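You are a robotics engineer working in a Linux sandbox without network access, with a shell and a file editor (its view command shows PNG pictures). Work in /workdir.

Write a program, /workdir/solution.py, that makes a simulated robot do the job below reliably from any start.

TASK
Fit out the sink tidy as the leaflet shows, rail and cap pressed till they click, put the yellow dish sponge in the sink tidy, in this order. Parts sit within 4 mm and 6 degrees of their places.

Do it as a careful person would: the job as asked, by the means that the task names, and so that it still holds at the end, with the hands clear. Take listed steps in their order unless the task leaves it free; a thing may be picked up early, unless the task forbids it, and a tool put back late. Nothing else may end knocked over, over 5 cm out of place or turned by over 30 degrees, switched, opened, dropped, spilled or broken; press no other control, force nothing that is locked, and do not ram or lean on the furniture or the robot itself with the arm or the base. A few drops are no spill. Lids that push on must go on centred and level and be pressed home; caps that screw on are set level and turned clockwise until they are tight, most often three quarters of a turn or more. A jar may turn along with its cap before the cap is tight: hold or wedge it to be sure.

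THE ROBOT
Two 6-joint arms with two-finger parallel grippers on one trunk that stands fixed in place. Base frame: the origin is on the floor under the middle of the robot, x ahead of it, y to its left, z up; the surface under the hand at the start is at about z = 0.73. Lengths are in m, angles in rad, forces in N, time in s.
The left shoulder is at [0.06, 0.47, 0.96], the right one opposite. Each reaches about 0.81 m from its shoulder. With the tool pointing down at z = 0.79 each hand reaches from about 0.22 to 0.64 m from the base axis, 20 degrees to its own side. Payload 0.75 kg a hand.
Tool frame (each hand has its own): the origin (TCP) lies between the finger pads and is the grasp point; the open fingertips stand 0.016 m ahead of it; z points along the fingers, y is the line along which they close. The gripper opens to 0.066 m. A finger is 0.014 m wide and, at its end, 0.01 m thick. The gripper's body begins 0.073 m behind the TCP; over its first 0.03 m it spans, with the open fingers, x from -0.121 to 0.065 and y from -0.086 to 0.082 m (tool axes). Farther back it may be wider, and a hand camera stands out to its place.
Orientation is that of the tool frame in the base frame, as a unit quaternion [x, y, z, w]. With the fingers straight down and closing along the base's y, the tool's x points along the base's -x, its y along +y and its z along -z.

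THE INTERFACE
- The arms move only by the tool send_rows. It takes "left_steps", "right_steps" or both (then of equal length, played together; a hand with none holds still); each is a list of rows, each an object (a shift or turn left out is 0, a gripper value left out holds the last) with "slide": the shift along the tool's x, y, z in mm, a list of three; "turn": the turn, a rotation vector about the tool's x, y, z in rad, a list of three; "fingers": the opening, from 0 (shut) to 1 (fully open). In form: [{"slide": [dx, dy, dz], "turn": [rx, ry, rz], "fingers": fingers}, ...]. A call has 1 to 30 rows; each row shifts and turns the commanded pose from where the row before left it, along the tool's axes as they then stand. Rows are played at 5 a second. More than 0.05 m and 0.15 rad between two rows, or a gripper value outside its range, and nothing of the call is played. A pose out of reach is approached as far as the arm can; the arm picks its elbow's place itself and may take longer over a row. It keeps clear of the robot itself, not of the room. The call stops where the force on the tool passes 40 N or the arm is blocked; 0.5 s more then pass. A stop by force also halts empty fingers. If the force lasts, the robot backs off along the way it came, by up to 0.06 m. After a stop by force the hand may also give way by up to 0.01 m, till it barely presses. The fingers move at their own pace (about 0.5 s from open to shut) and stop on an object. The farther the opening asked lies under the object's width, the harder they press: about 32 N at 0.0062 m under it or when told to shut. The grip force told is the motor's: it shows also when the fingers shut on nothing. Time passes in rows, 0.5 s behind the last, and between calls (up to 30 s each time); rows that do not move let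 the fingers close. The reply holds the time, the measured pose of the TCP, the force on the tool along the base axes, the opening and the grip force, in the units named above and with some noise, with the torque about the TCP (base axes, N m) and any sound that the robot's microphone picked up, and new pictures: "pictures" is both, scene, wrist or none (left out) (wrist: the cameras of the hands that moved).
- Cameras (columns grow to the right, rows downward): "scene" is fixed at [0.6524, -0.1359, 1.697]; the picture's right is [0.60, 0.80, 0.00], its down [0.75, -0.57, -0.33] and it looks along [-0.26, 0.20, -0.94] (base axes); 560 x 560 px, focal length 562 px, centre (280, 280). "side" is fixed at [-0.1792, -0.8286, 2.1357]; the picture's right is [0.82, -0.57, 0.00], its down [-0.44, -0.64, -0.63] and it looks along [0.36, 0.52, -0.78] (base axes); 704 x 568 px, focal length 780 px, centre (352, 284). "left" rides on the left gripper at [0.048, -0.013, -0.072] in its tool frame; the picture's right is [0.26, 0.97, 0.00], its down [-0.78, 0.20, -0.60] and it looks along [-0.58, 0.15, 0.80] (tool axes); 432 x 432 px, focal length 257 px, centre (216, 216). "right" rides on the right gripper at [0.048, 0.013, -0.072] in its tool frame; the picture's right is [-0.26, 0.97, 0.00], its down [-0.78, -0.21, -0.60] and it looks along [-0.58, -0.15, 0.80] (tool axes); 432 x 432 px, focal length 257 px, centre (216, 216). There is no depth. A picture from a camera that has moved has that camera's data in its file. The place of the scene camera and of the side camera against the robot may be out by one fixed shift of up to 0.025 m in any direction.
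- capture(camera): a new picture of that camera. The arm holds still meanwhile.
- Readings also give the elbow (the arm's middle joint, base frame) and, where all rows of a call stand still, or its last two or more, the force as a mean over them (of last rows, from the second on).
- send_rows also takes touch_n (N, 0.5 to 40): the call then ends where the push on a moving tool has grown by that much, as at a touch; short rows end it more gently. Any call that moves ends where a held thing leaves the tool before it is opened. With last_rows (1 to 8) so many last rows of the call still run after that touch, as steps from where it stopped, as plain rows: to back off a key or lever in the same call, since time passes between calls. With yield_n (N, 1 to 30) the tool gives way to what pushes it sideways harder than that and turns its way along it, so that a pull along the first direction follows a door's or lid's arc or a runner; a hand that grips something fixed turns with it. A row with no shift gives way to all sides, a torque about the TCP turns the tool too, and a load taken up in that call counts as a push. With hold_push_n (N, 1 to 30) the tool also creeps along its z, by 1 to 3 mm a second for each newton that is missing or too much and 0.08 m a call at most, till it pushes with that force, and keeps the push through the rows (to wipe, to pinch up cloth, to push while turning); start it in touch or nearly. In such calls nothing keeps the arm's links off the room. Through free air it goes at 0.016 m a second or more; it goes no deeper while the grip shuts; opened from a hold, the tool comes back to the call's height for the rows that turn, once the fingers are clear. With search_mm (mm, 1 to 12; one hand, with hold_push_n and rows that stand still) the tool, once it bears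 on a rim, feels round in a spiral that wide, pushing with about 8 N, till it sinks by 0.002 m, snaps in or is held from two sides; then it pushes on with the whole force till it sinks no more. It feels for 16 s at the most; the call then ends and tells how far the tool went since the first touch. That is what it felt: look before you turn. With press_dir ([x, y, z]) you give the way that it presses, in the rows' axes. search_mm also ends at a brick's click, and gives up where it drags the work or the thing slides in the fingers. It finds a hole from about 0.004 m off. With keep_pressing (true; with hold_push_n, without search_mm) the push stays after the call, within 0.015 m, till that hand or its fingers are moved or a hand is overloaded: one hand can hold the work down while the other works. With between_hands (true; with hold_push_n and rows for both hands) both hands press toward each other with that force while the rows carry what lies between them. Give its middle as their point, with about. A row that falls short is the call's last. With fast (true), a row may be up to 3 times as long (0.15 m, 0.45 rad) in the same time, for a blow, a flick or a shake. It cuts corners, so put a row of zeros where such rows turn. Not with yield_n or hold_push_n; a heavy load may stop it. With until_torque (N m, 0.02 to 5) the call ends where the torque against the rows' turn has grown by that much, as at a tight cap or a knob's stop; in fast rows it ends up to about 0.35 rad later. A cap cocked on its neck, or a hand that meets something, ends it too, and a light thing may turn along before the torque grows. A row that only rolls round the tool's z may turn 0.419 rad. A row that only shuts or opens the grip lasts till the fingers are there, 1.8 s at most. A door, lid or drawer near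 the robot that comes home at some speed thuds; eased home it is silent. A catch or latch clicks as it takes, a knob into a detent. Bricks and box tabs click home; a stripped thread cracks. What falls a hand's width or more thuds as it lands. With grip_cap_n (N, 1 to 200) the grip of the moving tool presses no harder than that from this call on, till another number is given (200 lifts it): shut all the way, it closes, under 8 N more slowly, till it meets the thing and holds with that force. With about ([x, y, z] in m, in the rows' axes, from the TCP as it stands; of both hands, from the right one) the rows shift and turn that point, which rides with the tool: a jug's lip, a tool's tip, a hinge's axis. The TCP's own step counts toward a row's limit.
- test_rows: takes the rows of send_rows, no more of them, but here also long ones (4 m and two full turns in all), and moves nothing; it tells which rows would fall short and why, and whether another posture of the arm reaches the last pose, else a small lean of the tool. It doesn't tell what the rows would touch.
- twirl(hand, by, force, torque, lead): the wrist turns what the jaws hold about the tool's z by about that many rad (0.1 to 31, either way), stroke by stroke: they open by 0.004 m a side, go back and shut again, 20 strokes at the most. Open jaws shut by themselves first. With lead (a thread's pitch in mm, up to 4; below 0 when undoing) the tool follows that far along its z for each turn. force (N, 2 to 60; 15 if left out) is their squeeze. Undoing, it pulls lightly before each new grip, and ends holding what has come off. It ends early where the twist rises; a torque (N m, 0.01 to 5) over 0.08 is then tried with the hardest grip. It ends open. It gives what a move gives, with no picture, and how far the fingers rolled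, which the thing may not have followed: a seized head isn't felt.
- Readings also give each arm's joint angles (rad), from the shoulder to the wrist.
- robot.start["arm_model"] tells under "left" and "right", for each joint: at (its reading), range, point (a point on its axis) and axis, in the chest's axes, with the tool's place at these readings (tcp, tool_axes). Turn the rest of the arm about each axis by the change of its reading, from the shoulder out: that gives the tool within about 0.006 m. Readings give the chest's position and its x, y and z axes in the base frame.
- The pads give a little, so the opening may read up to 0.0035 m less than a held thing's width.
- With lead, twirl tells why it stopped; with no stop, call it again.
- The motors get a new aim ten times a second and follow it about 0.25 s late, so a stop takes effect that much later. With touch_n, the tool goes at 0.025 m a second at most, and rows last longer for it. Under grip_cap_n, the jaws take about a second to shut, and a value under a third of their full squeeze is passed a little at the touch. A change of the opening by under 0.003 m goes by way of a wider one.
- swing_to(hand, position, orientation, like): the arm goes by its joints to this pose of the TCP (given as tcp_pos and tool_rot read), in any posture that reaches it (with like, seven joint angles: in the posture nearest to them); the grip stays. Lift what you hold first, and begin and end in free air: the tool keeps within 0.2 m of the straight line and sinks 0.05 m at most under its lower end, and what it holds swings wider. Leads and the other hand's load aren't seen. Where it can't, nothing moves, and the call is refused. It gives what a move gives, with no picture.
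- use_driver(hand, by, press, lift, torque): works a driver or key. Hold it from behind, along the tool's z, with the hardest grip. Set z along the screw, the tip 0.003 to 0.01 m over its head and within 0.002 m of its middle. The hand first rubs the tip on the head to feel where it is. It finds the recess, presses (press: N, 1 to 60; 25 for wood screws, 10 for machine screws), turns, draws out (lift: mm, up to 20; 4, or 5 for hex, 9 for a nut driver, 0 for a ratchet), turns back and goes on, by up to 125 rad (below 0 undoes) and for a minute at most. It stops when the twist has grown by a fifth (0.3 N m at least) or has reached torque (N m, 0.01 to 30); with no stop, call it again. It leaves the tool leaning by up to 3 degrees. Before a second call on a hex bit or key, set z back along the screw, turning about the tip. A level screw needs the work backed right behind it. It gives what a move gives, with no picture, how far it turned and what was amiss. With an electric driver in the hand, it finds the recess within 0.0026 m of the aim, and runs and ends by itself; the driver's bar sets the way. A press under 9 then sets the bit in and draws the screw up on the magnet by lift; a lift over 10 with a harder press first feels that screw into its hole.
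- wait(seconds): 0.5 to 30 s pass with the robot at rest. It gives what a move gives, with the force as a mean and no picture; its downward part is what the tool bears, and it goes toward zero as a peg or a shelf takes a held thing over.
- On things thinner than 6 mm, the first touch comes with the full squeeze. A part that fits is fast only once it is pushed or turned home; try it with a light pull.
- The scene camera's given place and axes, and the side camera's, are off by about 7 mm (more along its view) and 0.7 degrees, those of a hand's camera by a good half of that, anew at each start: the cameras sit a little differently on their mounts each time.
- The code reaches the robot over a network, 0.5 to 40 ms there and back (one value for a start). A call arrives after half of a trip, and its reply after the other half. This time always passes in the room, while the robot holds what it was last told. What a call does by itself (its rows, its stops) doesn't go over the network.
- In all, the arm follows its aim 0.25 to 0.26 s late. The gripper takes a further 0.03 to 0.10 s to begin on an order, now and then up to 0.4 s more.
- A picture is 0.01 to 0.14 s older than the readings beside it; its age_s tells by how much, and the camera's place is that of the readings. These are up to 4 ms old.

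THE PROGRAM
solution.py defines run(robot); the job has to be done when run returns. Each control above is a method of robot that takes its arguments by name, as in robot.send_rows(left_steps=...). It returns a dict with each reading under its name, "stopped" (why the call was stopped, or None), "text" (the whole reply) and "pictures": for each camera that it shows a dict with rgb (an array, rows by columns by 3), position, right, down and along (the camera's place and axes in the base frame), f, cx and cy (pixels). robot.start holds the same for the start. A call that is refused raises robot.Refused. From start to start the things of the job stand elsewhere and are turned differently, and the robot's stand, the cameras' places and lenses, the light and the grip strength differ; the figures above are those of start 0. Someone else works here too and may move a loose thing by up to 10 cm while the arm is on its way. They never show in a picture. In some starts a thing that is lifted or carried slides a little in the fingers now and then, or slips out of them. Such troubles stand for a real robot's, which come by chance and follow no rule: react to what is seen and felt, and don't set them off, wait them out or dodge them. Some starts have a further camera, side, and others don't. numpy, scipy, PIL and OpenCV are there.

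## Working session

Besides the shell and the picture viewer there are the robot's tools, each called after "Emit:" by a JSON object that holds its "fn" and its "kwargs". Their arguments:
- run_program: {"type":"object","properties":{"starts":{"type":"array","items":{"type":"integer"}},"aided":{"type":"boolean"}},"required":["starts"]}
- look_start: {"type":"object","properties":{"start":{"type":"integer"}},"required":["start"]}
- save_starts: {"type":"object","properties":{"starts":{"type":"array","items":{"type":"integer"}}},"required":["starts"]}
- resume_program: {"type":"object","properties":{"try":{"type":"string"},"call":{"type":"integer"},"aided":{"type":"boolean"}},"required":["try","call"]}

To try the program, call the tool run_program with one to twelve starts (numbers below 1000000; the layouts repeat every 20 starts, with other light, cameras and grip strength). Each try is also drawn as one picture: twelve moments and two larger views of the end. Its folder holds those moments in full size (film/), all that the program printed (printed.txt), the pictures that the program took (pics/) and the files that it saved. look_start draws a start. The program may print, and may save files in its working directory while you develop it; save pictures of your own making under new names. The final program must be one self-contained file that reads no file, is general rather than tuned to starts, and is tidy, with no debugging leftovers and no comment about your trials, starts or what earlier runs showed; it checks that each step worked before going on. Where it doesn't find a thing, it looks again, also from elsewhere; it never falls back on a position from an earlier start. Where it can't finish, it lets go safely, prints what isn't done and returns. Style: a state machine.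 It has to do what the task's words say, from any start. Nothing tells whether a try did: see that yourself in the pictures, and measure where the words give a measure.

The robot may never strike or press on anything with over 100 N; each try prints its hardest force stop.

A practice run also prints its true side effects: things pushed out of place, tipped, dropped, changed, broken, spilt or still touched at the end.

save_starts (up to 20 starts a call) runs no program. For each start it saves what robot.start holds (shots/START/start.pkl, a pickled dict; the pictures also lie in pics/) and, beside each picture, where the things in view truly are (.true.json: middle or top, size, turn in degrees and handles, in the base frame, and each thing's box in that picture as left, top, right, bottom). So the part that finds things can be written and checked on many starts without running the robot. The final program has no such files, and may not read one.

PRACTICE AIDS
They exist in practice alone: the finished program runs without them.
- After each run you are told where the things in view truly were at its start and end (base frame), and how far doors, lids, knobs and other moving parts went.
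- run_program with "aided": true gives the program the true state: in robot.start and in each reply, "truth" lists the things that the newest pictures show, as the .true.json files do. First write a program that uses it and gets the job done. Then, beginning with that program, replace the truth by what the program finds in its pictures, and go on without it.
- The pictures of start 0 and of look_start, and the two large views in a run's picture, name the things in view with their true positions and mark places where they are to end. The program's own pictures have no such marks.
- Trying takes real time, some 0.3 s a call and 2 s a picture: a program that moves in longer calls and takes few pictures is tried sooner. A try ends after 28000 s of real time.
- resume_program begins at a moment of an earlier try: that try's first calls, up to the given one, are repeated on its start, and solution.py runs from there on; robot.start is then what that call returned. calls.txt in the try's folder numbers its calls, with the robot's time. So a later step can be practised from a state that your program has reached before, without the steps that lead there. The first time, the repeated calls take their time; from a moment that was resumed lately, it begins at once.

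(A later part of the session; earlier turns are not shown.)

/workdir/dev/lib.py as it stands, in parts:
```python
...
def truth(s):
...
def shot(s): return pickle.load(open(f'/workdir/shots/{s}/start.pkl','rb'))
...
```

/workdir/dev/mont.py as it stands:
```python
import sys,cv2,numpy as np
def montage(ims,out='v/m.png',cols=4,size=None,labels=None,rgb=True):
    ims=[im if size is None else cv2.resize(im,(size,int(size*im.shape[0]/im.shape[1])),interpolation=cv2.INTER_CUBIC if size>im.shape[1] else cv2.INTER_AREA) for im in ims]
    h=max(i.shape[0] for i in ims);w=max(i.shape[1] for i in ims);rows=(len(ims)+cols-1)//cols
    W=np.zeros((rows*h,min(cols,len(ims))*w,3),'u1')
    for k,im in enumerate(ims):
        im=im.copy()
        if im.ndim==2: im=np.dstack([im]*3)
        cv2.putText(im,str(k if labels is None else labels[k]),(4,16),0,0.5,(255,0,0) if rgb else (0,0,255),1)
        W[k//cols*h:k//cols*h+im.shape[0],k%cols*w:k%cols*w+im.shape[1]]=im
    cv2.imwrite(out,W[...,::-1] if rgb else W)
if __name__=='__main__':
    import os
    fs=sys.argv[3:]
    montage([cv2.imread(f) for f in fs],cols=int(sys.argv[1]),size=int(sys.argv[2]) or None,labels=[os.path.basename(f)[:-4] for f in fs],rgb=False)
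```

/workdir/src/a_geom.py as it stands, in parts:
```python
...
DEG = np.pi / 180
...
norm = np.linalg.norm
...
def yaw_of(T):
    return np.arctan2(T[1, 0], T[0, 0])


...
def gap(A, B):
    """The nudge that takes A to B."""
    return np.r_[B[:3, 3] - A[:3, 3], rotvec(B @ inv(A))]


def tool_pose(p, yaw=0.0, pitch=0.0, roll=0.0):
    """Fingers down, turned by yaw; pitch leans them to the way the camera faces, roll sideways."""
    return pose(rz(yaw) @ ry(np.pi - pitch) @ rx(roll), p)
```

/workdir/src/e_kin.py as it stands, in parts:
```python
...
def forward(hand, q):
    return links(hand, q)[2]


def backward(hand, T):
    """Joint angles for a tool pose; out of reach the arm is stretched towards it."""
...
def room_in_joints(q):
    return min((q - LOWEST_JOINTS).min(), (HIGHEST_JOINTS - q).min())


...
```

```bash
cd /workdir && cat src/g_find.py dev/lib.py dev/g4.py dev/kin.py
```

```text
# ---------------------------------------------------------------- searching a picture for a thing

WORK_AREA = ((0.14, 0.82), (-0.62, 0.62))
TELLTALE = {"tidy": BLUE, "grid": BLACK, "rail": BLACK, "block": WOOD, "bottle": ORANGE, "cap": BLACK, "brush": WOOD,
            "sponge": YELLOW, "other sponge": BLUE, "bowl": RIM, "leaflet": INK}
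ROUND = ("bottle", "cap", "brush", "bowl")


class Stencil:
    """Points within and just around a thing's telltale colour, as it rests in a given way."""

    def __init__(self, name, rest):
        shape, cell = SHAPES[name], 1.5 * MM
        points = apply(rest, shape.points)
        self.margin = {"tidy": 7, "block": 5, "sponge": 5, "other sponge": 5, "bowl": 4, "leaflet": 7}.get(name, 3) * MM
        low, high = points.min(0) - 3 * self.margin, points.max(0) + 3 * self.margin
        x, y = np.mgrid[low[0]:high[0]:cell, low[1]:high[1]:cell]
        rays = np.c_[x.ravel(), y.ravel(), np.full(x.size, -5.0)]
        depth, solid = shape.cast(apply(inv(rest), 5 * UP), rays @ rest[:3, :3])
        mask = (np.isfinite(depth) & (shape.material[solid] == TELLTALE[name])).reshape(x.shape)
        z = np.where(np.isfinite(depth), 5 - 5 * depth, 0).reshape(x.shape)
        inward = distance_transform_edt(mask) * cell
        outward, nearest = distance_transform_edt(~mask, return_indices=True)
        edge = min(self.margin, 0.7 * inward.max())
        within = evenly(np.argwhere((inward >= edge) & (inward <= 2 * edge + cell)))
        around = evenly(np.argwhere(abs(outward * cell - 1.4 * self.margin) < cell / 2))
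        within, around = tuple(within.T), tuple(around.T)
        closest = tuple(nearest[:, around[0], around[1]])
        self.within = np.c_[x[within], y[within], z[within]]
        self.top = np.c_[x[around], y[around], z[around] if name == "leaflet" else maximum_filter(z * mask, 9)[closest]]
        self.normal = np.c_[x[around] - x[closest], y[around] - y[closest]]
        coloured = points[shape.edges[shape.material[shape.owner] == TELLTALE[name]].ravel()]
        self.foot = self.top[:, 2] if name == "leaflet" else np.full(len(self.top), coloured[:, 2].min())


def evenly(items, count=48):
    return items[np.random.default_rng(0).permutation(len(items))[np.arange(count) % len(items)]]


def cue(view, scene, name):
    """How much each pixel speaks for the named thing, leaving out what other things explain."""
    material, colour = TELLTALE[name], view.rgb / view.white.astype("f4")
    if material == RIM:
        grey = cv2.GaussianBlur(colour[..., 1], (0, 0), 0.8)
        fits = ramp(np.hypot(*np.gradient(grey)), 0.01, 0.06)
    else:
        fits = looks_like(colour)[..., material]
    fits = np.ascontiguousarray(fits, "f4")
    for key, (shape, T) in scene.items():
        if key != name:
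            for k in np.flatnonzero(np.isin(shape.material, (material, MASK, INK))):
                points = apply(T, shape.points[np.unique(shape.edges[shape.owner == k])])
                if view.depth(points).min() > 0.005:
                    cv2.fillConvexPoly(fits, cv2.convexHull(view.project(points).round().astype("i4")), 0.3)
    return np.pad(fits, 1, constant_values=0.3)


def search(view, fits, name, rest, area, count=3):
    """The best few (score, pose) of a thing resting in a given way within an area of the table."""
    stencil = Stencil(name, rest)

    def lookup(points):
        pixels = np.clip(view.project(points).round().astype(int) + 1, 0, view.size + 1)
        return fits[pixels[..., 1], pixels[..., 0]]
    anchor = stencil.within[0]
    spots = np.mgrid[area[0][0]:area[0][1]:0.8 * stencil.margin, area[1][0]:area[1][1]:0.8 * stencil.margin].reshape(2, -1).T
    spots = np.c_[spots, np.full(len(spots), TABLE_Z + anchor[2])]
    upright = tilt_of(rest) < 0.1
    turns = np.arange(0, np.pi if upright else 2 * np.pi, stencil.margin / SHAPES[name].radius)
    turns = [0.0] if upright and name in ROUND else np.arange(-0.3, 0.3, 0.04) if name == "leaflet" else turns
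    spots = spots if name in ("bowl", "leaflet") else spots[lookup(spots) > 0.5]
    found = []
    for yaw in turns:
        R = rz(yaw)
        origins, score = spots - R @ anchor, np.zeros(len(spots))
        for k in range(0, 48, 8):
            part = slice(k, k + 8)
            around = origins[:, None] + stencil.top[part] @ R.T
            facing = (view.T[:2, 3] - origins[:, :2]) @ (stencil.normal[part] @ R[:2, :2].T).T > 0
            around[..., 2] = np.where(facing, TABLE_Z + stencil.foot[part], around[..., 2])
            score += (lookup(origins[:, None] + stencil.within[part] @ R.T) - lookup(around)).sum(1)
            keep = score > 0.2 * (k + 4)
            origins, score = origins[keep], score[keep]
        found += [(score[i] / 48, pose(R, origins[i]) @ rest) for i in np.argsort(-score)[:20]]
    best = []
    for score, T in sorted(found, key=lambda f: -f[0]):
        if len(best) < count and all(norm(T[:3, 3] - other[:3, 3]) > 0.025 for _, other in best):
            best.append((score, T))
    return best


def discover(belief, view, name, rests=(np.eye(4),), area=WORK_AREA):
    """Searches a view for a thing and, if it is there, puts it into the belief afresh."""
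    view.T = belief.pose(view.name + " camera")
    fits = cue(view, belief.scene(view), name)
    guesses = [guess for rest in rests for guess in search(view, fits, name, rest, area) if guess[0] > MIN_SCORE]
    if name == "tidy":
        guesses += [(score, T @ pose(rz(np.pi))) for score, T in guesses]
    before, best, merit = belief.save(), None, 0
    for score, T in sorted(guesses, key=lambda guess: -guess[0])[:4]:
        level = tilt_of(T) < 0.1 and "sponge" not in name
        belief.hang(name, None, T, spread((60, 60, 0.3), (0.15, 0.15, 15)) if level else spread((60, 60, 3), (3, 3, 15)))
        belief.pin(view, name, T)
        count, share = (99, 1) if name in ("bowl", "leaflet") else belief.fit([view], [name]).get(name, (0, 0))
        if count >= 8 and share > 0.55 and score + share > merit:
            best, merit = belief.save(), score + share
        belief.restore(before)
    belief.restore(best or before)
    view.T = belief.pose(view.name + " camera")
    return best is not None


MIN_SCORE = 0.35


import sys,pickle,json,glob,os,time
sys.path.insert(0,'/workdir/dev')
for f in sorted(glob.glob('/workdir/src/*.py')): exec(compile(open(f).read(),f,'exec'))
from mont import montage
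np.set_printoptions(precision=2,suppress=True,linewidth=200)
def truth(s):
    T={};sp={}
    for f in glob.glob(f'/workdir/shots/{s%20}/pics/*.true.json'):
        for t in json.load(open(f))['things']:
            if 'centre' in t and 'yaw' in t: T[t['name']]=on_table(*t['centre'][:2],t['yaw']*DEG)
            if 'corners' in t:
                c=np.array(t['corners']);d=max([c[1]-c[0],c[2]-c[1]],key=norm);sp[t['centre'][1]]=on_table(*t['centre'][:2],np.arctan2(d[1],d[0]))@shift(0,0,.004)
    R=dict(tidy=T['sink tidy']@shift(0,-.008,0),grid=T['drain grid'],bottle=T['soap bottle'],cap=T['soap cap'],brush=T['pot brush'],rail=T['cloth rail']@shift(0,0,.008),block=T['cloth rail'],sponge=sp[min(sp)])
    if len(sp)>1: R['other sponge']=sp[max(sp)]
    if 'steel bowl' in T: R['bowl']=T['steel bowl']
    if 'leaflet' in T: R['leaflet']=T['leaflet']@pose(rz(np.pi/2))@shift(-.0965,0,0)
    return R
def shot(s): return pickle.load(open(f'/workdir/shots/{s}/start.pkl','rb'))
def wire(im,v,shape,T,z,col=(0,255,0)):
    P=v.project(apply(T,shape.points));d=v.depth(apply(T,shape.points))
    for a,b in shape.edges:
        if min(d[a],d[b])>.02: cv2.line(im,tuple(np.int32((P[a]+.5)*z)),tuple(np.int32((P[b]+.5)*z)),col,1,cv2.LINE_AA)
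def draw(v,z=2,gam=.7):
    im=cv2.resize(np.uint8(255*(v.rgb/255.)**gam),None,fx=z,fy=z,interpolation=cv2.INTER_CUBIC)
    for o in getattr(v,'outlines',{}).values():
        for p,q,w in zip(o.pixel,o.target,o.quality):
            P=lambda p:tuple(np.int32(((p+.5)*z-.5)*8))
            if w>0: cv2.line(im,P(p),P(q),(255,255,0),1,cv2.LINE_AA,3)
            cv2.circle(im,P(p),7,(0,255,0) if w>0 else (255,0,0),-1,cv2.LINE_AA,3)
    return im
exec(open("/workdir/dev/lib.py").read())
ORDER=('leaflet','tidy','block','sponge','other sponge','bowl','grid','bottle','brush','cap')
_s=search
def search(view,fits,name,*a,**k):
    r=_s(view,fits,name,*a,**k);SC[name]=[round(float(x[0]),2) for x in r];return r
ims=[];cam=sys.argv[1]
for s in map(int,sys.argv[2:] or range(20)):
    st=shot(s);B=Belief(st);tr=truth(s);v=B.view(cam,st['pictures'][cam]);SC={};t=time.time()
    for n in ORDER: discover(B,v,n)
    off=np.median([B.pose(n)[:3,3]-tr[n][:3,3] for n in ORDER if n in B.things and n in tr],axis=0)
    out=[]
    for n in ORDER:
        if n not in B.things: out.append('%s MISS %s'%(n,SC[n]));continue
        if n in tr:
            e=norm((B.pose(n)[:3,3]-tr[n][:3,3]-off)[:2])*1e3;a=0 if n in ROUND else wrap(yaw_of(B.pose(n))-yaw_of(tr[n]),2*np.pi if n=='tidy' else np.pi)/DEG
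            out.append('%s %s%.0f/%.0f %s'%(n[:3],'BAD' if e>15 or abs(a)>6 else '',e,a,SC[n][:2]))
    print(s,'%.1fs'%(time.time()-t),' | '.join(out),flush=True)
    im=v.rgb.copy()
    for n in B.things: wire(im,v,SHAPES[n],B.pose(n),1)
    ims.append(im)
montage(ims,cols=5 if len(ims)>9 else 3,size=380 if len(ims)>9 else 600)
import numpy as np, pickle, time, cv2
from scipy.spatial.transform import Rotation as Ro
np.set_printoptions(precision=2,suppress=True,linewidth=200)
def rot(v): return cv2.Rodrigues(np.asarray(v,float))[0]
def rotvec(R): return Ro.from_matrix(R[:3,:3]).as_rotvec()
def pose(R=None,p=(0,0,0)):
    T=np.eye(4)
    if R is not None: T[:3,:3]=R
    T[:3,3]=p; return T
inv=np.linalg.inv
def Rx(a): c,s=np.cos(a),np.sin(a);return np.array([[1,0,0],[0,c,-s],[0,s,c]])
def Ry(a): c,s=np.cos(a),np.sin(a);return np.array([[c,0,s],[0,1,0],[-s,0,c]])
def Rz(a): c,s=np.cos(a),np.sin(a);return np.array([[c,-s,0],[s,c,0],[0,0,1]])
D=np.pi/180
def down(p,yaw=0,pitch=0,roll=0): return pose(Rz(yaw*D)@Ry(np.pi-pitch*D)@Rx(roll*D),p)
def camT(c): return pose(np.array([c['right'],c['down'],c['along']]).T,c['position'])
J=[0,1,3,4,5,6]
RC=np.array([[0,0,1],[0,1,0],[-1,0,0.]])
class Kin:
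    L1=np.hypot(.3,.06);A1=np.arctan2(.06,.3);L2=.3;L3=.1997
    def __init__(s,h):
        s.S=np.array([.06,.47 if h=='left' else -.47,.96]);s.sg=np.array([-1,1,1,-1,1,-1]) if h=='left' else np.ones(6)
    def fk(s,q,jac=False):
        R0=Rz(q[0]);E=s.S+R0@Ry(q[1]+s.A1)@[0,0,s.L1];R2=R0@Ry(q[1]+q[2]-np.pi/2);W=E+R2[:,0]*s.L2
        R3=R2@Rx(q[3]);R4=R3@Ry(q[4]);R5=R4@Rx(q[5]);T=pose(R5@RC,W+R5[:,0]*s.L3)
        if not jac:return T
        A=np.array([[0,0,1],R0[:,1],R0[:,1],R2[:,0],R3[:,1],R4[:,0]]);P=np.array([s.S,s.S,E,W,W,W])
        return T,np.vstack([np.cross(A,T[:3,3]-P).T,A.T])
    def ik(s,T):
        W=T[:3,3]-T[:3,2]*s.L3-s.S;d=np.linalg.norm(W)
        if d>s.L1+s.L2-1e-4:return None
        q0=np.arctan2(W[1],W[0]);q1=np.arccos(W[2]/d)-np.arccos((s.L1**2+d*d-s.L2**2)/(2*s.L1*d))-s.A1
        q2=np.pi-np.arccos((s.L1**2+s.L2**2-d*d)/(2*s.L1*s.L2))+s.A1
        M=(Rz(q0)@Ry(q1+q2-np.pi/2)).T@T[:3,:3]@RC.T
        q4=np.arccos(np.clip(M[0,0],-1,1));q3=np.arctan2(M[1,0],-M[2,0]);q5=np.arctan2(M[0,1],M[0,2])
        return np.array([q0,q1,q2,q3,q4,q5])
    def ok(s,T):
        q=s.ik(T)
        return q is not None and q[1]<1.17 and 0.45<q[2]<3 and abs(q[3])<1.9 and .25<q[4]<2.1 and abs(q[5])<2.95
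    def read(s,r,h): return np.array(r[h+'_joint angles'])[J]*s.sg
def meas(r,h): return pose(Ro.from_quat(r[h+'_tool_rot']).as_matrix(),r[h+'_tcp_pos'])
class Bot:
    def __init__(s,robot):
        s.r=robot;s.last=robot.start;s.log=[('start',robot.start,None,None)]
        s.cmd={h:meas(s.last,h) for h in('left','right')};s.kin={h:Kin(h) for h in s.cmd}
    def rec(s,tag,r,h=None):
        if 'time_s' in r: s.last=r
        s.log.append((tag,r,{h:s.cmd[h].copy() for h in s.cmd},h));return r
    def swing(s,h,T):
        r=s.r.swing_to(hand=h,position=list(T[:3,3]),orientation=list(Ro.from_matrix(T[:3,:3]).as_quat()));s.cmd[h]=T.copy();return s.rec('swing',r,h)
    def go(s,h,Ts,step=0.03,fingers=None,hold=0,tag='go',**kw):
        rows=[];A=s.cmd[h];k=s.kin[h]
        if not isinstance(Ts,list):Ts=[Ts]
        for T in Ts:
            if not k.ok(T): print('unreachable',T[:3,3],k.ik(T));return None
            qa,qb=k.ik(A),k.ik(T)
            n=max(1,int(np.ceil(max(np.linalg.norm(T[:3,3]-A[:3,3])/step,1.3*np.linalg.norm(rotvec(inv(A)@T))/0.14,abs(qa-qb).max()/.14))))
            for i in range(n):
                B=k.fk(qa+(qb-qa)*(i+1)/n);d=inv(A)@B
                rows.append({'slide':list(d[:3,3]*1000),'turn':list(rotvec(d))});A=B
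        rows+=[{'slide':[0,0,0]} for i in range(hold)]
        if fingers is not None: rows[0]['fingers']=fingers
        s.cmd[h]=A.copy()
        while rows:
            r=s.r.send_rows(**{h+'_steps':rows[:30]},**(kw if len(rows)<=30 else {}));rows=rows[30:]
        return s.rec(tag,r,h)
    def save(s,n='log.pkl'): pickle.dump(s.log,open(n,'wb'))
```

View /workdir/start0/pics/000_scene.png

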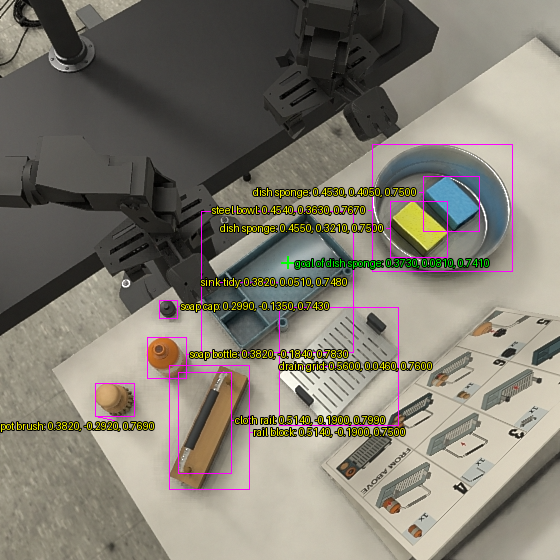

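View /workdir/start0/pics/000_side.png

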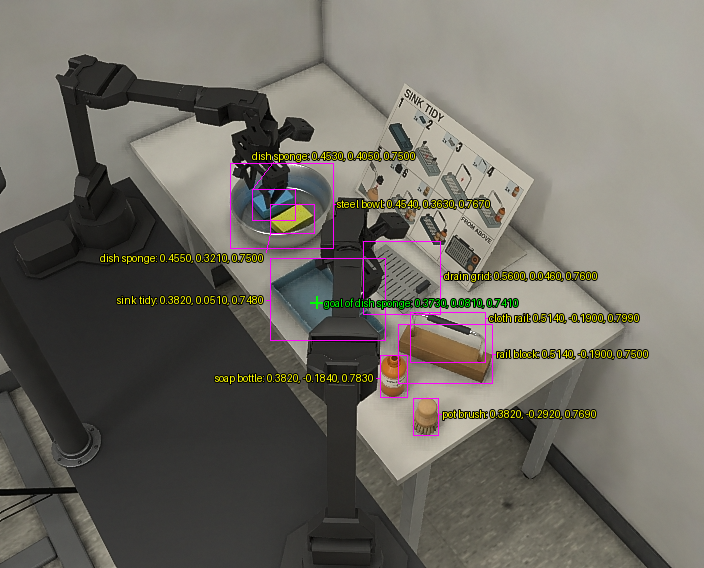

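```bash
cd /workdir && cat > dev/t1.py <<'E'
from lib import *
for s in range(20):
    st=shot(s);tr=truth(s)
    print(s,*[ '%s %s f%d %s'%(c,np.array(st['pictures'][c]['position']),st['pictures'][c]['f'],st['pictures'][c]['rgb'].shape[:2]) for c in('scene','side') if c in st['pictures']])
print()
for s in range(20):
    tr=truth(s)
    print(s,' '.join('%s(%.2f %.2f%s)'%(n[:3],*tr[n][:2,3],'' if n in ROUND else ' %d'%(yaw_of(tr[n])/DEG)) for n in('tidy','grid','rail','bottle','cap','brush','sponge','leaflet') if n in tr))
E
./py dev/t1.py
```

```text
0 scene [ 0.65 -0.14  1.7 ] f562 (560, 560) side [-0.18 -0.83  2.14] f780 (568, 704)
1 scene [0.07 0.04 2.06] f757 (560, 560) side [ 0.1  -0.98  1.72] f780 (568, 704)
2 scene [-0.03  0.21  2.04] f769 (560, 560) side [ 0.66 -0.45  1.59] f648 (568, 704)
3 scene [0.61 0.04 1.75] f488 (560, 560) side [0.02 0.56 1.85] f780 (568, 704)
4 scene [0.54 0.02 1.77] f571 (560, 560) side [0.23 0.66 1.48] f657 (568, 704)
5 scene [ 0.2  -0.44  1.83] f769 (560, 560) side [0.76 0.62 1.43] f537 (568, 704)
6 scene [ 0.66 -0.09  1.74] f600 (560, 560) side [-0.09 -0.67  1.87] f780 (568, 704)
7 scene [0.25 0.08 1.78] f468 (560, 560) side [-0.07  0.57  1.92] f780 (568, 704)
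8 scene [ 0.65 -0.21  2.07] f769 (560, 560) side [ 0.13 -0.76  1.42] f730 (568, 704)
9 scene [ 0.09 -0.22  1.71] f539 (560, 560) side [0.54 0.55 1.35] f678 (568, 704)
10 scene [ 0.19 -0.33  2.01] f752 (560, 560) side [0.21 0.53 1.43] f647 (568, 704)
11 scene [0.21 0.04 1.71] f546 (560, 560) side [ 0.67 -0.65  1.41] f683 (568, 704)
12 scene [0.06 0.08 2.02] f769 (560, 560) side [0.71 0.42 1.4 ] f616 (568, 704)
13 scene [ 0.08 -0.18  1.68] f562 (560, 560) side [-0.11  0.46  1.4 ] f769 (568, 704)
14 scene [0.51 0.01 1.73] f603 (560, 560) side [ 0.26 -0.59  1.46] f739 (568, 704)
15 scene [0.35 0.01 1.72] f627 (560, 560) side [-0.37 -1.15  1.78] f780 (568, 704)
16 scene [ 0.26 -0.03  1.75] f619 (560, 560) side [ 0.68 -0.77  1.41] f716 (568, 704)
17 scene [ 0.49 -0.07  1.89] f646 (560, 560) side [0.16 0.63 1.4 ] f586 (568, 704)
18 scene [ 0.09 -0.15  1.75] f660 (560, 560) side [ 0.6  -0.45  1.59] f743 (568, 704)
19 scene [0.19 0.11 1.63] f545 (560, 560) side [0.74 0.52 1.38] f628 (568, 704)

0 tid(0.37 0.05 -88) gri(0.56 0.05 -83) rai(0.51 -0.19 -59) bot(0.38 -0.18) cap(0.30 -0.14) bru(0.38 -0.29) spo(0.46 0.32 3)
1 tid(0.38 -0.14 -86) gri(0.58 -0.04 85) rai(0.60 -0.35 -93) bot(0.32 -0.34) cap(0.52 -0.44) bru(0.51 -0.23) spo(0.44 0.16 9) lea(0.68 -0.06 -1)
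2 tid(0.35 0.04 -94) gri(0.52 0.09 -90) rai(0.51 -0.19 -68) bot(0.29 -0.17) cap(0.31 -0.32) bru(0.67 -0.22) spo(0.40 0.33 16) lea(0.60 0.11 3)
3 tid(0.39 -0.13 -88) gri(0.57 -0.06 -90) rai(0.59 -0.27 -85) bot(0.43 -0.41) cap(0.29 -0.30) bru(0.59 -0.45) spo(0.41 0.15 0) lea(0.65 0.06 3)
4 tid(0.38 0.05 -92) gri(0.57 0.07 -85) rai(0.58 -0.20 -94) bot(0.37 -0.17) cap(0.45 -0.14) bru(0.42 -0.25) spo(0.45 0.31 14)
5 tid(0.43 0.11 -101) gri(0.62 0.15 -92) rai(0.65 -0.16 -85) bot(0.41 -0.14) cap(0.50 -0.24) bru(0.55 -0.16) spo(0.49 0.38 0)
6 tid(0.41 -0.05 -87) gri(0.59 -0.03 -94) rai(0.61 -0.26 -81) bot(0.42 -0.30) cap(0.52 -0.34) bru(0.45 -0.40) spo(0.50 0.20 -3)
7 tid(0.32 0.04 -88) gri(0.49 0.04 -85) rai(0.52 -0.23 -88) bot(0.32 -0.27) cap(0.41 -0.25) bru(0.41 -0.18) spo(0.38 0.31 -5) lea(0.61 0.17 0)
8 tid(0.37 -0.09 -80) gri(0.56 -0.06 -85) rai(0.57 -0.29 -54) bot(0.35 -0.37) cap(0.39 -0.45) bru(0.32 -0.29) spo(0.47 0.17 14) lea(0.67 -0.05 -1)
9 tid(0.36 -0.14 -90) gri(0.54 -0.06 -90) rai(0.57 -0.28 -93) bot(0.28 -0.37) cap(0.36 -0.35) bru(0.47 -0.36) spo(0.41 0.15 9) lea(0.63 -0.05 1)
10 tid(0.44 -0.05 -91) gri(0.61 0.03 -97) rai(0.64 -0.26 -77) bot(0.43 -0.29) cap(0.62 -0.11) bru(0.54 -0.31) spo(0.54 0.24 0)
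11 tid(0.35 -0.09 76) gri(0.53 -0.03 90) rai(0.56 -0.25 -86) bot(0.40 -0.29) cap(0.48 -0.36) bru(0.27 -0.31) spo(0.42 0.20 12) lea(0.63 0.01 1)
12 tid(0.41 -0.08 -93) gri(0.58 -0.05 -87) rai(0.58 -0.36 -85) bot(0.34 -0.29) cap(0.39 -0.36) bru(0.43 -0.44) spo(0.45 0.19 11) lea(0.66 -0.06 1)
13 tid(0.30 -0.00 -89) gri(0.47 0.06 -90) rai(0.48 -0.26 -91) bot(0.27 -0.22) cap(0.23 -0.33) bru(0.35 -0.23) spo(0.34 0.26 -1) lea(0.55 0.03 0)
14 tid(0.42 -0.00 86) gri(0.57 0.06 -90) rai(0.58 -0.16 -80) bot(0.44 -0.30) cap(0.41 -0.19) bru(0.33 -0.20) spo(0.48 0.32 12)
15 tid(0.33 -0.04 -95) gri(0.52 -0.03 -91) rai(0.54 -0.31 -93) bot(0.30 -0.28) cap(0.35 -0.37) bru(0.39 -0.29) spo(0.40 0.24 16) lea(0.62 0.01 4)
16 tid(0.37 -0.09 -83) gri(0.57 -0.07 -93) rai(0.58 -0.28 -111) bot(0.43 -0.28) cap(0.44 -0.37) bru(0.46 -0.44) spo(0.44 0.18 -4) lea(0.68 -0.02 1)
17 tid(0.33 0.01 -101) gri(0.52 0.06 -88) rai(0.54 -0.18 -79) bot(0.35 -0.23) cap(0.41 -0.30) bru(0.67 -0.17) spo(0.38 0.34 0) lea(0.60 0.10 -1)
18 tid(0.29 0.05 -96) gri(0.48 0.14 -102) rai(0.45 -0.09 -84) bot(0.33 -0.20) cap(0.22 -0.16) bru(0.31 -0.28) spo(0.34 0.38 0) lea(0.58 0.23 1)
19 tid(0.45 -0.05 104) gri(0.62 0.04 -90) rai(0.64 -0.21 -99) bot(0.47 -0.28) cap(0.56 -0.26) bru(0.38 -0.28) spo(0.52 0.26 10)
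```

```bash
cd /workdir && cat > dev/t2.py <<'E'
from lib import *
for h,s in(('left',1),('right',-1)):
  for p,yaw,pitch in(((.28,.42,1.08),-70,0),((.28,.45,1.05),-70,0),((.3,.45,1.05),-60,0),((.26,.48,1.05),-70,10),((.25,.45,1.0),-65,0)):
    T=tool_pose((p[0],s*p[1],p[2]),s*yaw*DEG,pitch*DEG);q=backward(h,T);print(h,p,yaw,q,room_in_joints(q),norm(gap(forward(h,q),T)))
E
./py dev/t2.py
cat src/a_geom.py > solution.py; cat >> solution.py <<'E'
import pickle
def run(robot):
    log=[robot.start]
    for h,s in(('left',1),('right',-1)):
        T=tool_pose((.28,s*.45,1.05),-s*70*DEG)
        log.append(robot.swing_to(hand=h,position=list(T[:3,3]),orientation=list(Rotation.from_matrix(T[:3,:3]).as_quat())))
    log.append(robot.wait(seconds=0.5))
    for c in robot.start['pictures']:
        log.append(robot.capture(camera=c))
    pickle.dump(log,open('log.pkl','wb'))
E
```

```text
left (0.28, 0.42, 1.08) -70 [-0.22 -0.44  1.94 -0.    1.65  1.  ] 0.4533783718186073 6.914906740629144e-17
left (0.28, 0.45, 1.05) -70 [-0.09 -0.46  2.05 -0.    1.55  1.13] 0.5413051018390991 2.824334253679196e-16
left (0.3, 0.45, 1.05) -60 [-0.08 -0.39  2.   -0.    1.54  0.96] 0.5642153656778721 2.862922133512757e-16
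left (0.26, 0.48, 1.05) -70 [ 0.22 -0.56  2.13 -0.17  1.55  1.45] 0.4449586313707956 2.681173477014624e-16
left (0.25, 0.45, 1.0) -65 [-0.1  -0.55  2.28 -0.    1.41  1.03] 0.32160961354255413 6.104044174497797e-17
right (0.28, 0.42, 1.08) -70 [ 0.22 -0.44  1.94  0.    1.65 -1.  ] 0.4533783718186073 6.914906740629144e-17
right (0.28, 0.45, 1.05) -70 [ 0.09 -0.46  2.05  0.    1.55 -1.13] 0.5413051018390991 2.824334253679196e-16
right (0.3, 0.45, 1.05) -60 [ 0.08 -0.39  2.    0.    1.54 -0.96] 0.5642153656778721 2.862922133512757e-16
right (0.26, 0.48, 1.05) -70 [-0.22 -0.56  2.13  0.17  1.55 -1.45] 0.4449586313707956 2.681173477014624e-16
right (0.25, 0.45, 1.0) -65 [ 0.1  -0.55  2.28  0.    1.41 -1.03] 0.32160961354255413 6.104044174497797e-17
```

Emit:
{"fn": "run_program", "kwargs": {"starts": [0,1,2,3,4,5,6,7,8,9]}}

```text
start 0: the program ran to its end; ended at 5 s after 7 calls; force stops 0; side effects: none; picture: runs/011_start0/film.png
truly, at the start (base frame, m): sink tidy middle [0.382, 0.051, 0.748], turned -88.0 degrees; drain grid middle [0.56, 0.046, 0.76], turned -83.0 degrees; soap bottle middle [0.382, -0.184, 0.783], turned -16.0 degrees; pot brush middle [0.382, -0.292, 0.769], turned -169.0 degrees; cloth rail middle [0.514, -0.19, 0.799], turned -60.0 degrees; soap cap middle [0.299, -0.135, 0.743], turned 103.0 degrees; dish sponge middle [0.455, 0.321, 0.75]; sink tidy top [0.373, 0.081, 0.741], turned -88.0 degrees; rail block middle [0.514, -0.19, 0.75], turned -60.0 degrees; steel bowl middle [0.454, 0.363, 0.767], turned -89.0 degrees; dish sponge middle [0.453, 0.405, 0.75]
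truly, at the end (base frame, m): sink tidy middle [0.382, 0.051, 0.748], turned -88.0 degrees; drain grid middle [0.56, 0.046, 0.76], turned -83.0 degrees; soap bottle middle [0.382, -0.184, 0.783], turned -16.0 degrees; pot brush middle [0.382, -0.292, 0.769], turned -169.0 degrees; cloth rail middle [0.514, -0.19, 0.799], turned -60.0 degrees; soap cap middle [0.299, -0.135, 0.743], turned 103.0 degrees; dish sponge middle [0.455, 0.321, 0.75]; sink tidy top [0.373, 0.081, 0.741], turned -88.0 degrees; dish sponge middle [0.453, 0.405, 0.75]; steel bowl middle [0.454, 0.363, 0.767], turned -89.0 degrees

start 1: the program ran to its end; ended at 6 s after 7 calls; force stops 0; side effects: none; picture: runs/011_start1/film.png
truly, at the start (base frame, m): sink tidy middle [0.383, -0.138, 0.748], turned -86.0 degrees; drain grid middle [0.585, -0.045, 0.76], turned 85.0 degrees; soap bottle middle [0.319, -0.343, 0.783], turned 93.0 degrees; pot brush middle [0.514, -0.234, 0.769], turned -104.0 degrees; cloth rail middle [0.603, -0.346, 0.799], turned -93.0 degrees; soap cap middle [0.515, -0.441, 0.743], turned 4.0 degrees; dish sponge middle [0.436, 0.163, 0.75]; sink tidy top [0.373, -0.108, 0.741], turned -86.0 degrees; steel bowl middle [0.432, 0.205, 0.767], turned -83.0 degrees; dish sponge middle [0.427, 0.246, 0.75]; rail block middle [0.603, -0.346, 0.75], turned -93.0 degrees; leaflet middle [0.779, -0.057, 0.863], turned -91.0 degrees
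truly, at the end (base frame, m): sink tidy middle [0.383, -0.138, 0.748], turned -86.0 degrees; drain grid middle [0.585, -0.045, 0.76], turned 85.0 degrees; soap bottle middle [0.319, -0.343, 0.783], turned 93.0 degrees; pot brush middle [0.514, -0.234, 0.769], turned -104.0 degrees; cloth rail middle [0.603, -0.346, 0.799], turned -93.0 degrees; soap cap middle [0.515, -0.441, 0.743], turned 4.0 degrees; dish sponge middle [0.436, 0.163, 0.75]; sink tidy top [0.373, -0.108, 0.741], turned -86.0 degrees; dish sponge middle [0.427, 0.246, 0.75]; steel bowl middle [0.432, 0.205, 0.767], turned -83.0 degrees

start 2: the program ran to its end; ended at 5 s after 7 calls; force stops 0; side effects: none; picture: runs/011_start2/film.png
truly, at the start (base frame, m): sink tidy middle [0.353, 0.044, 0.748], turned -94.0 degrees; drain grid middle [0.519, 0.09, 0.76], turned -90.0 degrees; soap bottle middle [0.287, -0.173, 0.783], turned -168.0 degrees; pot brush middle [0.666, -0.216, 0.769], turned -129.0 degrees; cloth rail middle [0.513, -0.187, 0.799], turned -68.0 degrees; soap cap middle [0.313, -0.318, 0.743], turned -173.0 degrees; dish sponge middle [0.403, 0.328, 0.75]; sink tidy top [0.348, 0.076, 0.741], turned -94.0 degrees; steel bowl middle [0.393, 0.369, 0.767], turned -77.0 degrees; dish sponge middle [0.384, 0.41, 0.75]; rail block middle [0.513, -0.187, 0.75], turned -68.0 degrees; leaflet middle [0.699, 0.116, 0.863], turned -87.0 degrees
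truly, at the end (base frame, m): sink tidy middle [0.353, 0.044, 0.748], turned -94.0 degrees; drain grid middle [0.519, 0.09, 0.76], turned -90.0 degrees; soap bottle middle [0.287, -0.173, 0.783], turned -168.0 degrees; pot brush middle [0.666, -0.216, 0.769], turned -129.0 degrees; cloth rail middle [0.513, -0.187, 0.799], turned -68.0 degrees; soap cap middle [0.313, -0.318, 0.743], turned -173.0 degrees; dish sponge middle [0.403, 0.328, 0.75]; sink tidy top [0.348, 0.076, 0.741], turned -94.0 degrees; dish sponge middle [0.384, 0.41, 0.75]; steel bowl middle [0.393, 0.369, 0.767], turned -77.0 degrees

start 3: the program ran to its end; ended at 5 s after 7 calls; force stops 0; side effects: none; picture: runs/011_start3/film.png
truly, at the start (base frame, m): sink tidy middle [0.4, -0.126, 0.748], turned -88.0 degrees; drain grid middle [0.569, -0.06, 0.76], turned -90.0 degrees; soap bottle middle [0.433, -0.405, 0.783], turned -99.0 degrees; pot brush middle [0.593, -0.445, 0.769], turned 23.0 degrees; cloth rail middle [0.593, -0.273, 0.799], turned -85.0 degrees; soap cap middle [0.293, -0.305, 0.743], turned -60.0 degrees; dish sponge middle [0.411, 0.149, 0.75]; sink tidy top [0.39, -0.096, 0.741], turned -88.0 degrees; steel bowl middle [0.412, 0.191, 0.767], turned -92.0 degrees; dish sponge middle [0.413, 0.233, 0.75]; leaflet middle [0.748, 0.063, 0.863], turned -87.0 degrees; rail block middle [0.593, -0.273, 0.75], turned -85.0 degrees
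truly, at the end (base frame, m): sink tidy middle [0.4, -0.126, 0.748], turned -88.0 degrees; drain grid middle [0.569, -0.06, 0.76], turned -90.0 degrees; soap bottle middle [0.433, -0.405, 0.783], turned -99.0 degrees; pot brush middle [0.593, -0.445, 0.769], turned 23.0 degrees; cloth rail middle [0.593, -0.273, 0.799], turned -85.0 degrees; soap cap middle [0.293, -0.305, 0.743], turned -60.0 degrees; dish sponge middle [0.411, 0.149, 0.75]; sink tidy top [0.39, -0.096, 0.741], turned -88.0 degrees; dish sponge middle [0.413, 0.233, 0.75]; steel bowl middle [0.412, 0.191, 0.767], turned -92.0 degrees

start 4: the program ran to its end; ended at 6 s after 7 calls; force stops 0; side effects: none; picture: runs/011_start4/film.png
truly, at the start (base frame, m): sink tidy middle [0.383, 0.049, 0.748], turned -92.0 degrees; drain grid middle [0.569, 0.072, 0.76], turned -85.0 degrees; soap bottle middle [0.372, -0.169, 0.783], turned 101.0 degrees; pot brush middle [0.425, -0.251, 0.769], turned 81.0 degrees; cloth rail middle [0.582, -0.196, 0.799], turned -94.0 degrees; soap cap middle [0.45, -0.136, 0.743], turned 138.0 degrees; dish sponge middle [0.452, 0.307, 0.75]; sink tidy top [0.377, 0.081, 0.741], turned -92.0 degrees; steel bowl middle [0.443, 0.348, 0.767], turned -78.0 degrees; dish sponge middle [0.434, 0.389, 0.75]
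truly, at the end (base frame, m): sink tidy middle [0.383, 0.049, 0.748], turned -92.0 degrees; drain grid middle [0.569, 0.072, 0.76], turned -85.0 degrees; soap bottle middle [0.372, -0.169, 0.783], turned 101.0 degrees; pot brush middle [0.425, -0.251, 0.769], turned 81.0 degrees; cloth rail middle [0.582, -0.196, 0.799], turned -94.0 degrees; soap cap middle [0.45, -0.136, 0.743], turned 138.0 degrees; dish sponge middle [0.452, 0.307, 0.75]; sink tidy top [0.377, 0.081, 0.741], turned -92.0 degrees; dish sponge middle [0.434, 0.389, 0.75]; steel bowl middle [0.443, 0.348, 0.767], turned -78.0 degrees

start 5: the program ran to its end; ended at 5 s after 7 calls; force stops 0; side effects: none; picture: runs/011_start5/film.png
truly, at the start (base frame, m): sink tidy middle [0.438, 0.106, 0.748], turned -101.0 degrees; drain grid middle [0.616, 0.149, 0.76], turned -92.0 degrees; soap bottle middle [0.414, -0.144, 0.783], turned -69.0 degrees; pot brush middle [0.546, -0.158, 0.769], turned -59.0 degrees; cloth rail middle [0.648, -0.159, 0.799], turned -85.0 degrees; soap cap middle [0.496, -0.236, 0.743], turned 14.0 degrees; dish sponge middle [0.491, 0.381, 0.75]; sink tidy top [0.435, 0.138, 0.741], turned -101.0 degrees; steel bowl middle [0.493, 0.423, 0.767], turned -92.0 degrees; dish sponge middle [0.494, 0.465, 0.75]
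truly, at the end (base frame, m): sink tidy middle [0.438, 0.106, 0.748], turned -101.0 degrees; drain grid middle [0.616, 0.149, 0.76], turned -92.0 degrees; soap bottle middle [0.414, -0.144, 0.783], turned -69.0 degrees; pot brush middle [0.546, -0.158, 0.769], turned -59.0 degrees; cloth rail middle [0.648, -0.159, 0.799], turned -85.0 degrees; soap cap middle [0.496, -0.236, 0.743], turned 14.0 degrees; dish sponge middle [0.491, 0.381, 0.75]; sink tidy top [0.435, 0.138, 0.741], turned -101.0 degrees; steel bowl middle [0.493, 0.423, 0.767], turned -92.0 degrees; dish sponge middle [0.494, 0.465, 0.75]

start 6: the program ran to its end; ended at 6 s after 7 calls; force stops 0; side effects: none; picture: runs/011_start6/film.png
truly, at the start (base frame, m): sink tidy middle [0.415, -0.053, 0.748], turned -87.0 degrees; drain grid middle [0.588, -0.034, 0.76], turned -94.0 degrees; soap bottle middle [0.425, -0.305, 0.783], turned 136.0 degrees; pot brush middle [0.454, -0.397, 0.769], turned 148.0 degrees; cloth rail middle [0.608, -0.257, 0.799], turned -81.0 degrees; soap cap middle [0.521, -0.344, 0.743], turned -174.0 degrees; dish sponge middle [0.496, 0.205, 0.75]; sink tidy top [0.405, -0.023, 0.741], turned -87.0 degrees; steel bowl middle [0.501, 0.247, 0.767], turned -97.0 degrees; dish sponge middle [0.506, 0.288, 0.75]; rail block middle [0.608, -0.257, 0.75], turned -81.0 degrees
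truly, at the end (base frame, m): sink tidy middle [0.415, -0.053, 0.748], turned -87.0 degrees; drain grid middle [0.588, -0.034, 0.76], turned -94.0 degrees; soap bottle middle [0.425, -0.305, 0.783], turned 136.0 degrees; pot brush middle [0.454, -0.397, 0.769], turned 148.0 degrees; cloth rail middle [0.608, -0.257, 0.799], turned -81.0 degrees; soap cap middle [0.521, -0.344, 0.743], turned -174.0 degrees; dish sponge middle [0.496, 0.205, 0.75]; sink tidy top [0.405, -0.023, 0.741], turned -87.0 degrees; dish sponge middle [0.506, 0.288, 0.75]; steel bowl middle [0.501, 0.247, 0.767], turned -97.0 degrees

start 7: the program ran to its end; ended at 6 s after 7 calls; force stops 0; side effects: none; picture: runs/011_start7/film.png
truly, at the start (base frame, m): sink tidy middle [0.326, 0.044, 0.748], turned -88.0 degrees; drain grid middle [0.494, 0.039, 0.76], turned -85.0 degrees; soap bottle middle [0.321, -0.273, 0.783], turned -24.0 degrees; pot brush middle [0.407, -0.176, 0.769], turned -119.0 degrees; cloth rail middle [0.523, -0.227, 0.799], turned -88.0 degrees; soap cap middle [0.405, -0.251, 0.743], turned -20.0 degrees; dish sponge middle [0.382, 0.306, 0.75]; sink tidy top [0.317, 0.074, 0.741], turned -88.0 degrees; rail block middle [0.523, -0.227, 0.75], turned -88.0 degrees; steel bowl middle [0.388, 0.348, 0.767], turned -99.0 degrees; dish sponge middle [0.395, 0.389, 0.75]; leaflet middle [0.71, 0.175, 0.863], turned -90.0 degrees
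truly, at the end (base frame, m): sink tidy middle [0.326, 0.044, 0.748], turned -88.0 degrees; drain grid middle [0.494, 0.039, 0.76], turned -85.0 degrees; soap bottle middle [0.321, -0.273, 0.783], turned -24.0 degrees; pot brush middle [0.407, -0.176, 0.769], turned -119.0 degrees; cloth rail middle [0.523, -0.227, 0.799], turned -88.0 degrees; soap cap middle [0.405, -0.251, 0.743], turned -20.0 degrees; dish sponge middle [0.382, 0.306, 0.75]; sink tidy top [0.317, 0.074, 0.741], turned -88.0 degrees; dish sponge middle [0.395, 0.389, 0.75]; steel bowl middle [0.388, 0.348, 0.767], turned -99.0 degrees; rail block middle [0.523, -0.227, 0.75], turned -88.0 degrees

start 8: the program ran to its end; ended at 6 s after 7 calls; force stops 0; side effects: none; picture: runs/011_start8/film.png
truly, at the start (base frame, m): sink tidy middle [0.381, -0.093, 0.748], turned -80.0 degrees; drain grid middle [0.562, -0.057, 0.76], turned -85.0 degrees; soap bottle middle [0.353, -0.367, 0.783], turned 55.0 degrees; pot brush middle [0.316, -0.287, 0.769], turned 97.0 degrees; cloth rail middle [0.571, -0.292, 0.799], turned -54.0 degrees; soap cap middle [0.386, -0.446, 0.743], turned 162.0 degrees; dish sponge middle [0.471, 0.167, 0.75]; sink tidy top [0.368, -0.064, 0.741], turned -80.0 degrees; steel bowl middle [0.462, 0.208, 0.767], turned -79.0 degrees; dish sponge middle [0.454, 0.249, 0.75]; rail block middle [0.571, -0.292, 0.75], turned -54.0 degrees; leaflet middle [0.766, -0.051, 0.863], turned -91.0 degrees
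truly, at the end (base frame, m): sink tidy middle [0.381, -0.093, 0.748], turned -80.0 degrees; drain grid middle [0.562, -0.057, 0.76], turned -85.0 degrees; soap bottle middle [0.353, -0.367, 0.783], turned 55.0 degrees; pot brush middle [0.316, -0.287, 0.769], turned 97.0 degrees; cloth rail middle [0.571, -0.292, 0.799], turned -54.0 degrees; soap cap middle [0.386, -0.446, 0.743], turned 162.0 degrees; dish sponge middle [0.471, 0.167, 0.75]; sink tidy top [0.368, -0.064, 0.741], turned -80.0 degrees; dish sponge middle [0.454, 0.249, 0.75]; steel bowl middle [0.462, 0.208, 0.767], turned -79.0 degrees; rail block middle [0.571, -0.292, 0.75], turned -54.0 degrees

start 9: the program ran to its end; ended at 6 s after 7 calls; force stops 0; side effects: none; picture: runs/011_start9/film.png
truly, at the start (base frame, m): sink tidy middle [0.371, -0.144, 0.748], turned -90.0 degrees; drain grid middle [0.538, -0.061, 0.76], turned -90.0 degrees; soap bottle middle [0.281, -0.367, 0.783], turned 80.0 degrees; pot brush middle [0.465, -0.365, 0.769], turned 14.0 degrees; cloth rail middle [0.571, -0.279, 0.799], turned -93.0 degrees; soap cap middle [0.356, -0.348, 0.743], turned 103.0 degrees; dish sponge middle [0.408, 0.147, 0.75]; sink tidy top [0.362, -0.113, 0.741], turned -90.0 degrees; steel bowl middle [0.403, 0.189, 0.767], turned -83.0 degrees; dish sponge middle [0.399, 0.23, 0.75]; rail block middle [0.571, -0.279, 0.75], turned -93.0 degrees; leaflet middle [0.728, -0.044, 0.863], turned -89.0 degrees
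truly, at the end (base frame, m): sink tidy middle [0.371, -0.144, 0.748], turned -90.0 degrees; drain grid middle [0.538, -0.061, 0.76], turned -90.0 degrees; soap bottle middle [0.281, -0.367, 0.783], turned 80.0 degrees; pot brush middle [0.465, -0.365, 0.769], turned 14.0 degrees; cloth rail middle [0.571, -0.279, 0.799], turned -93.0 degrees; soap cap middle [0.356, -0.348, 0.743], turned 103.0 degrees; dish sponge middle [0.408, 0.147, 0.75]; sink tidy top [0.362, -0.113, 0.741], turned -90.0 degrees; dish sponge middle [0.399, 0.23, 0.75]; steel bowl middle [0.403, 0.189, 0.767], turned -83.0 degrees
```

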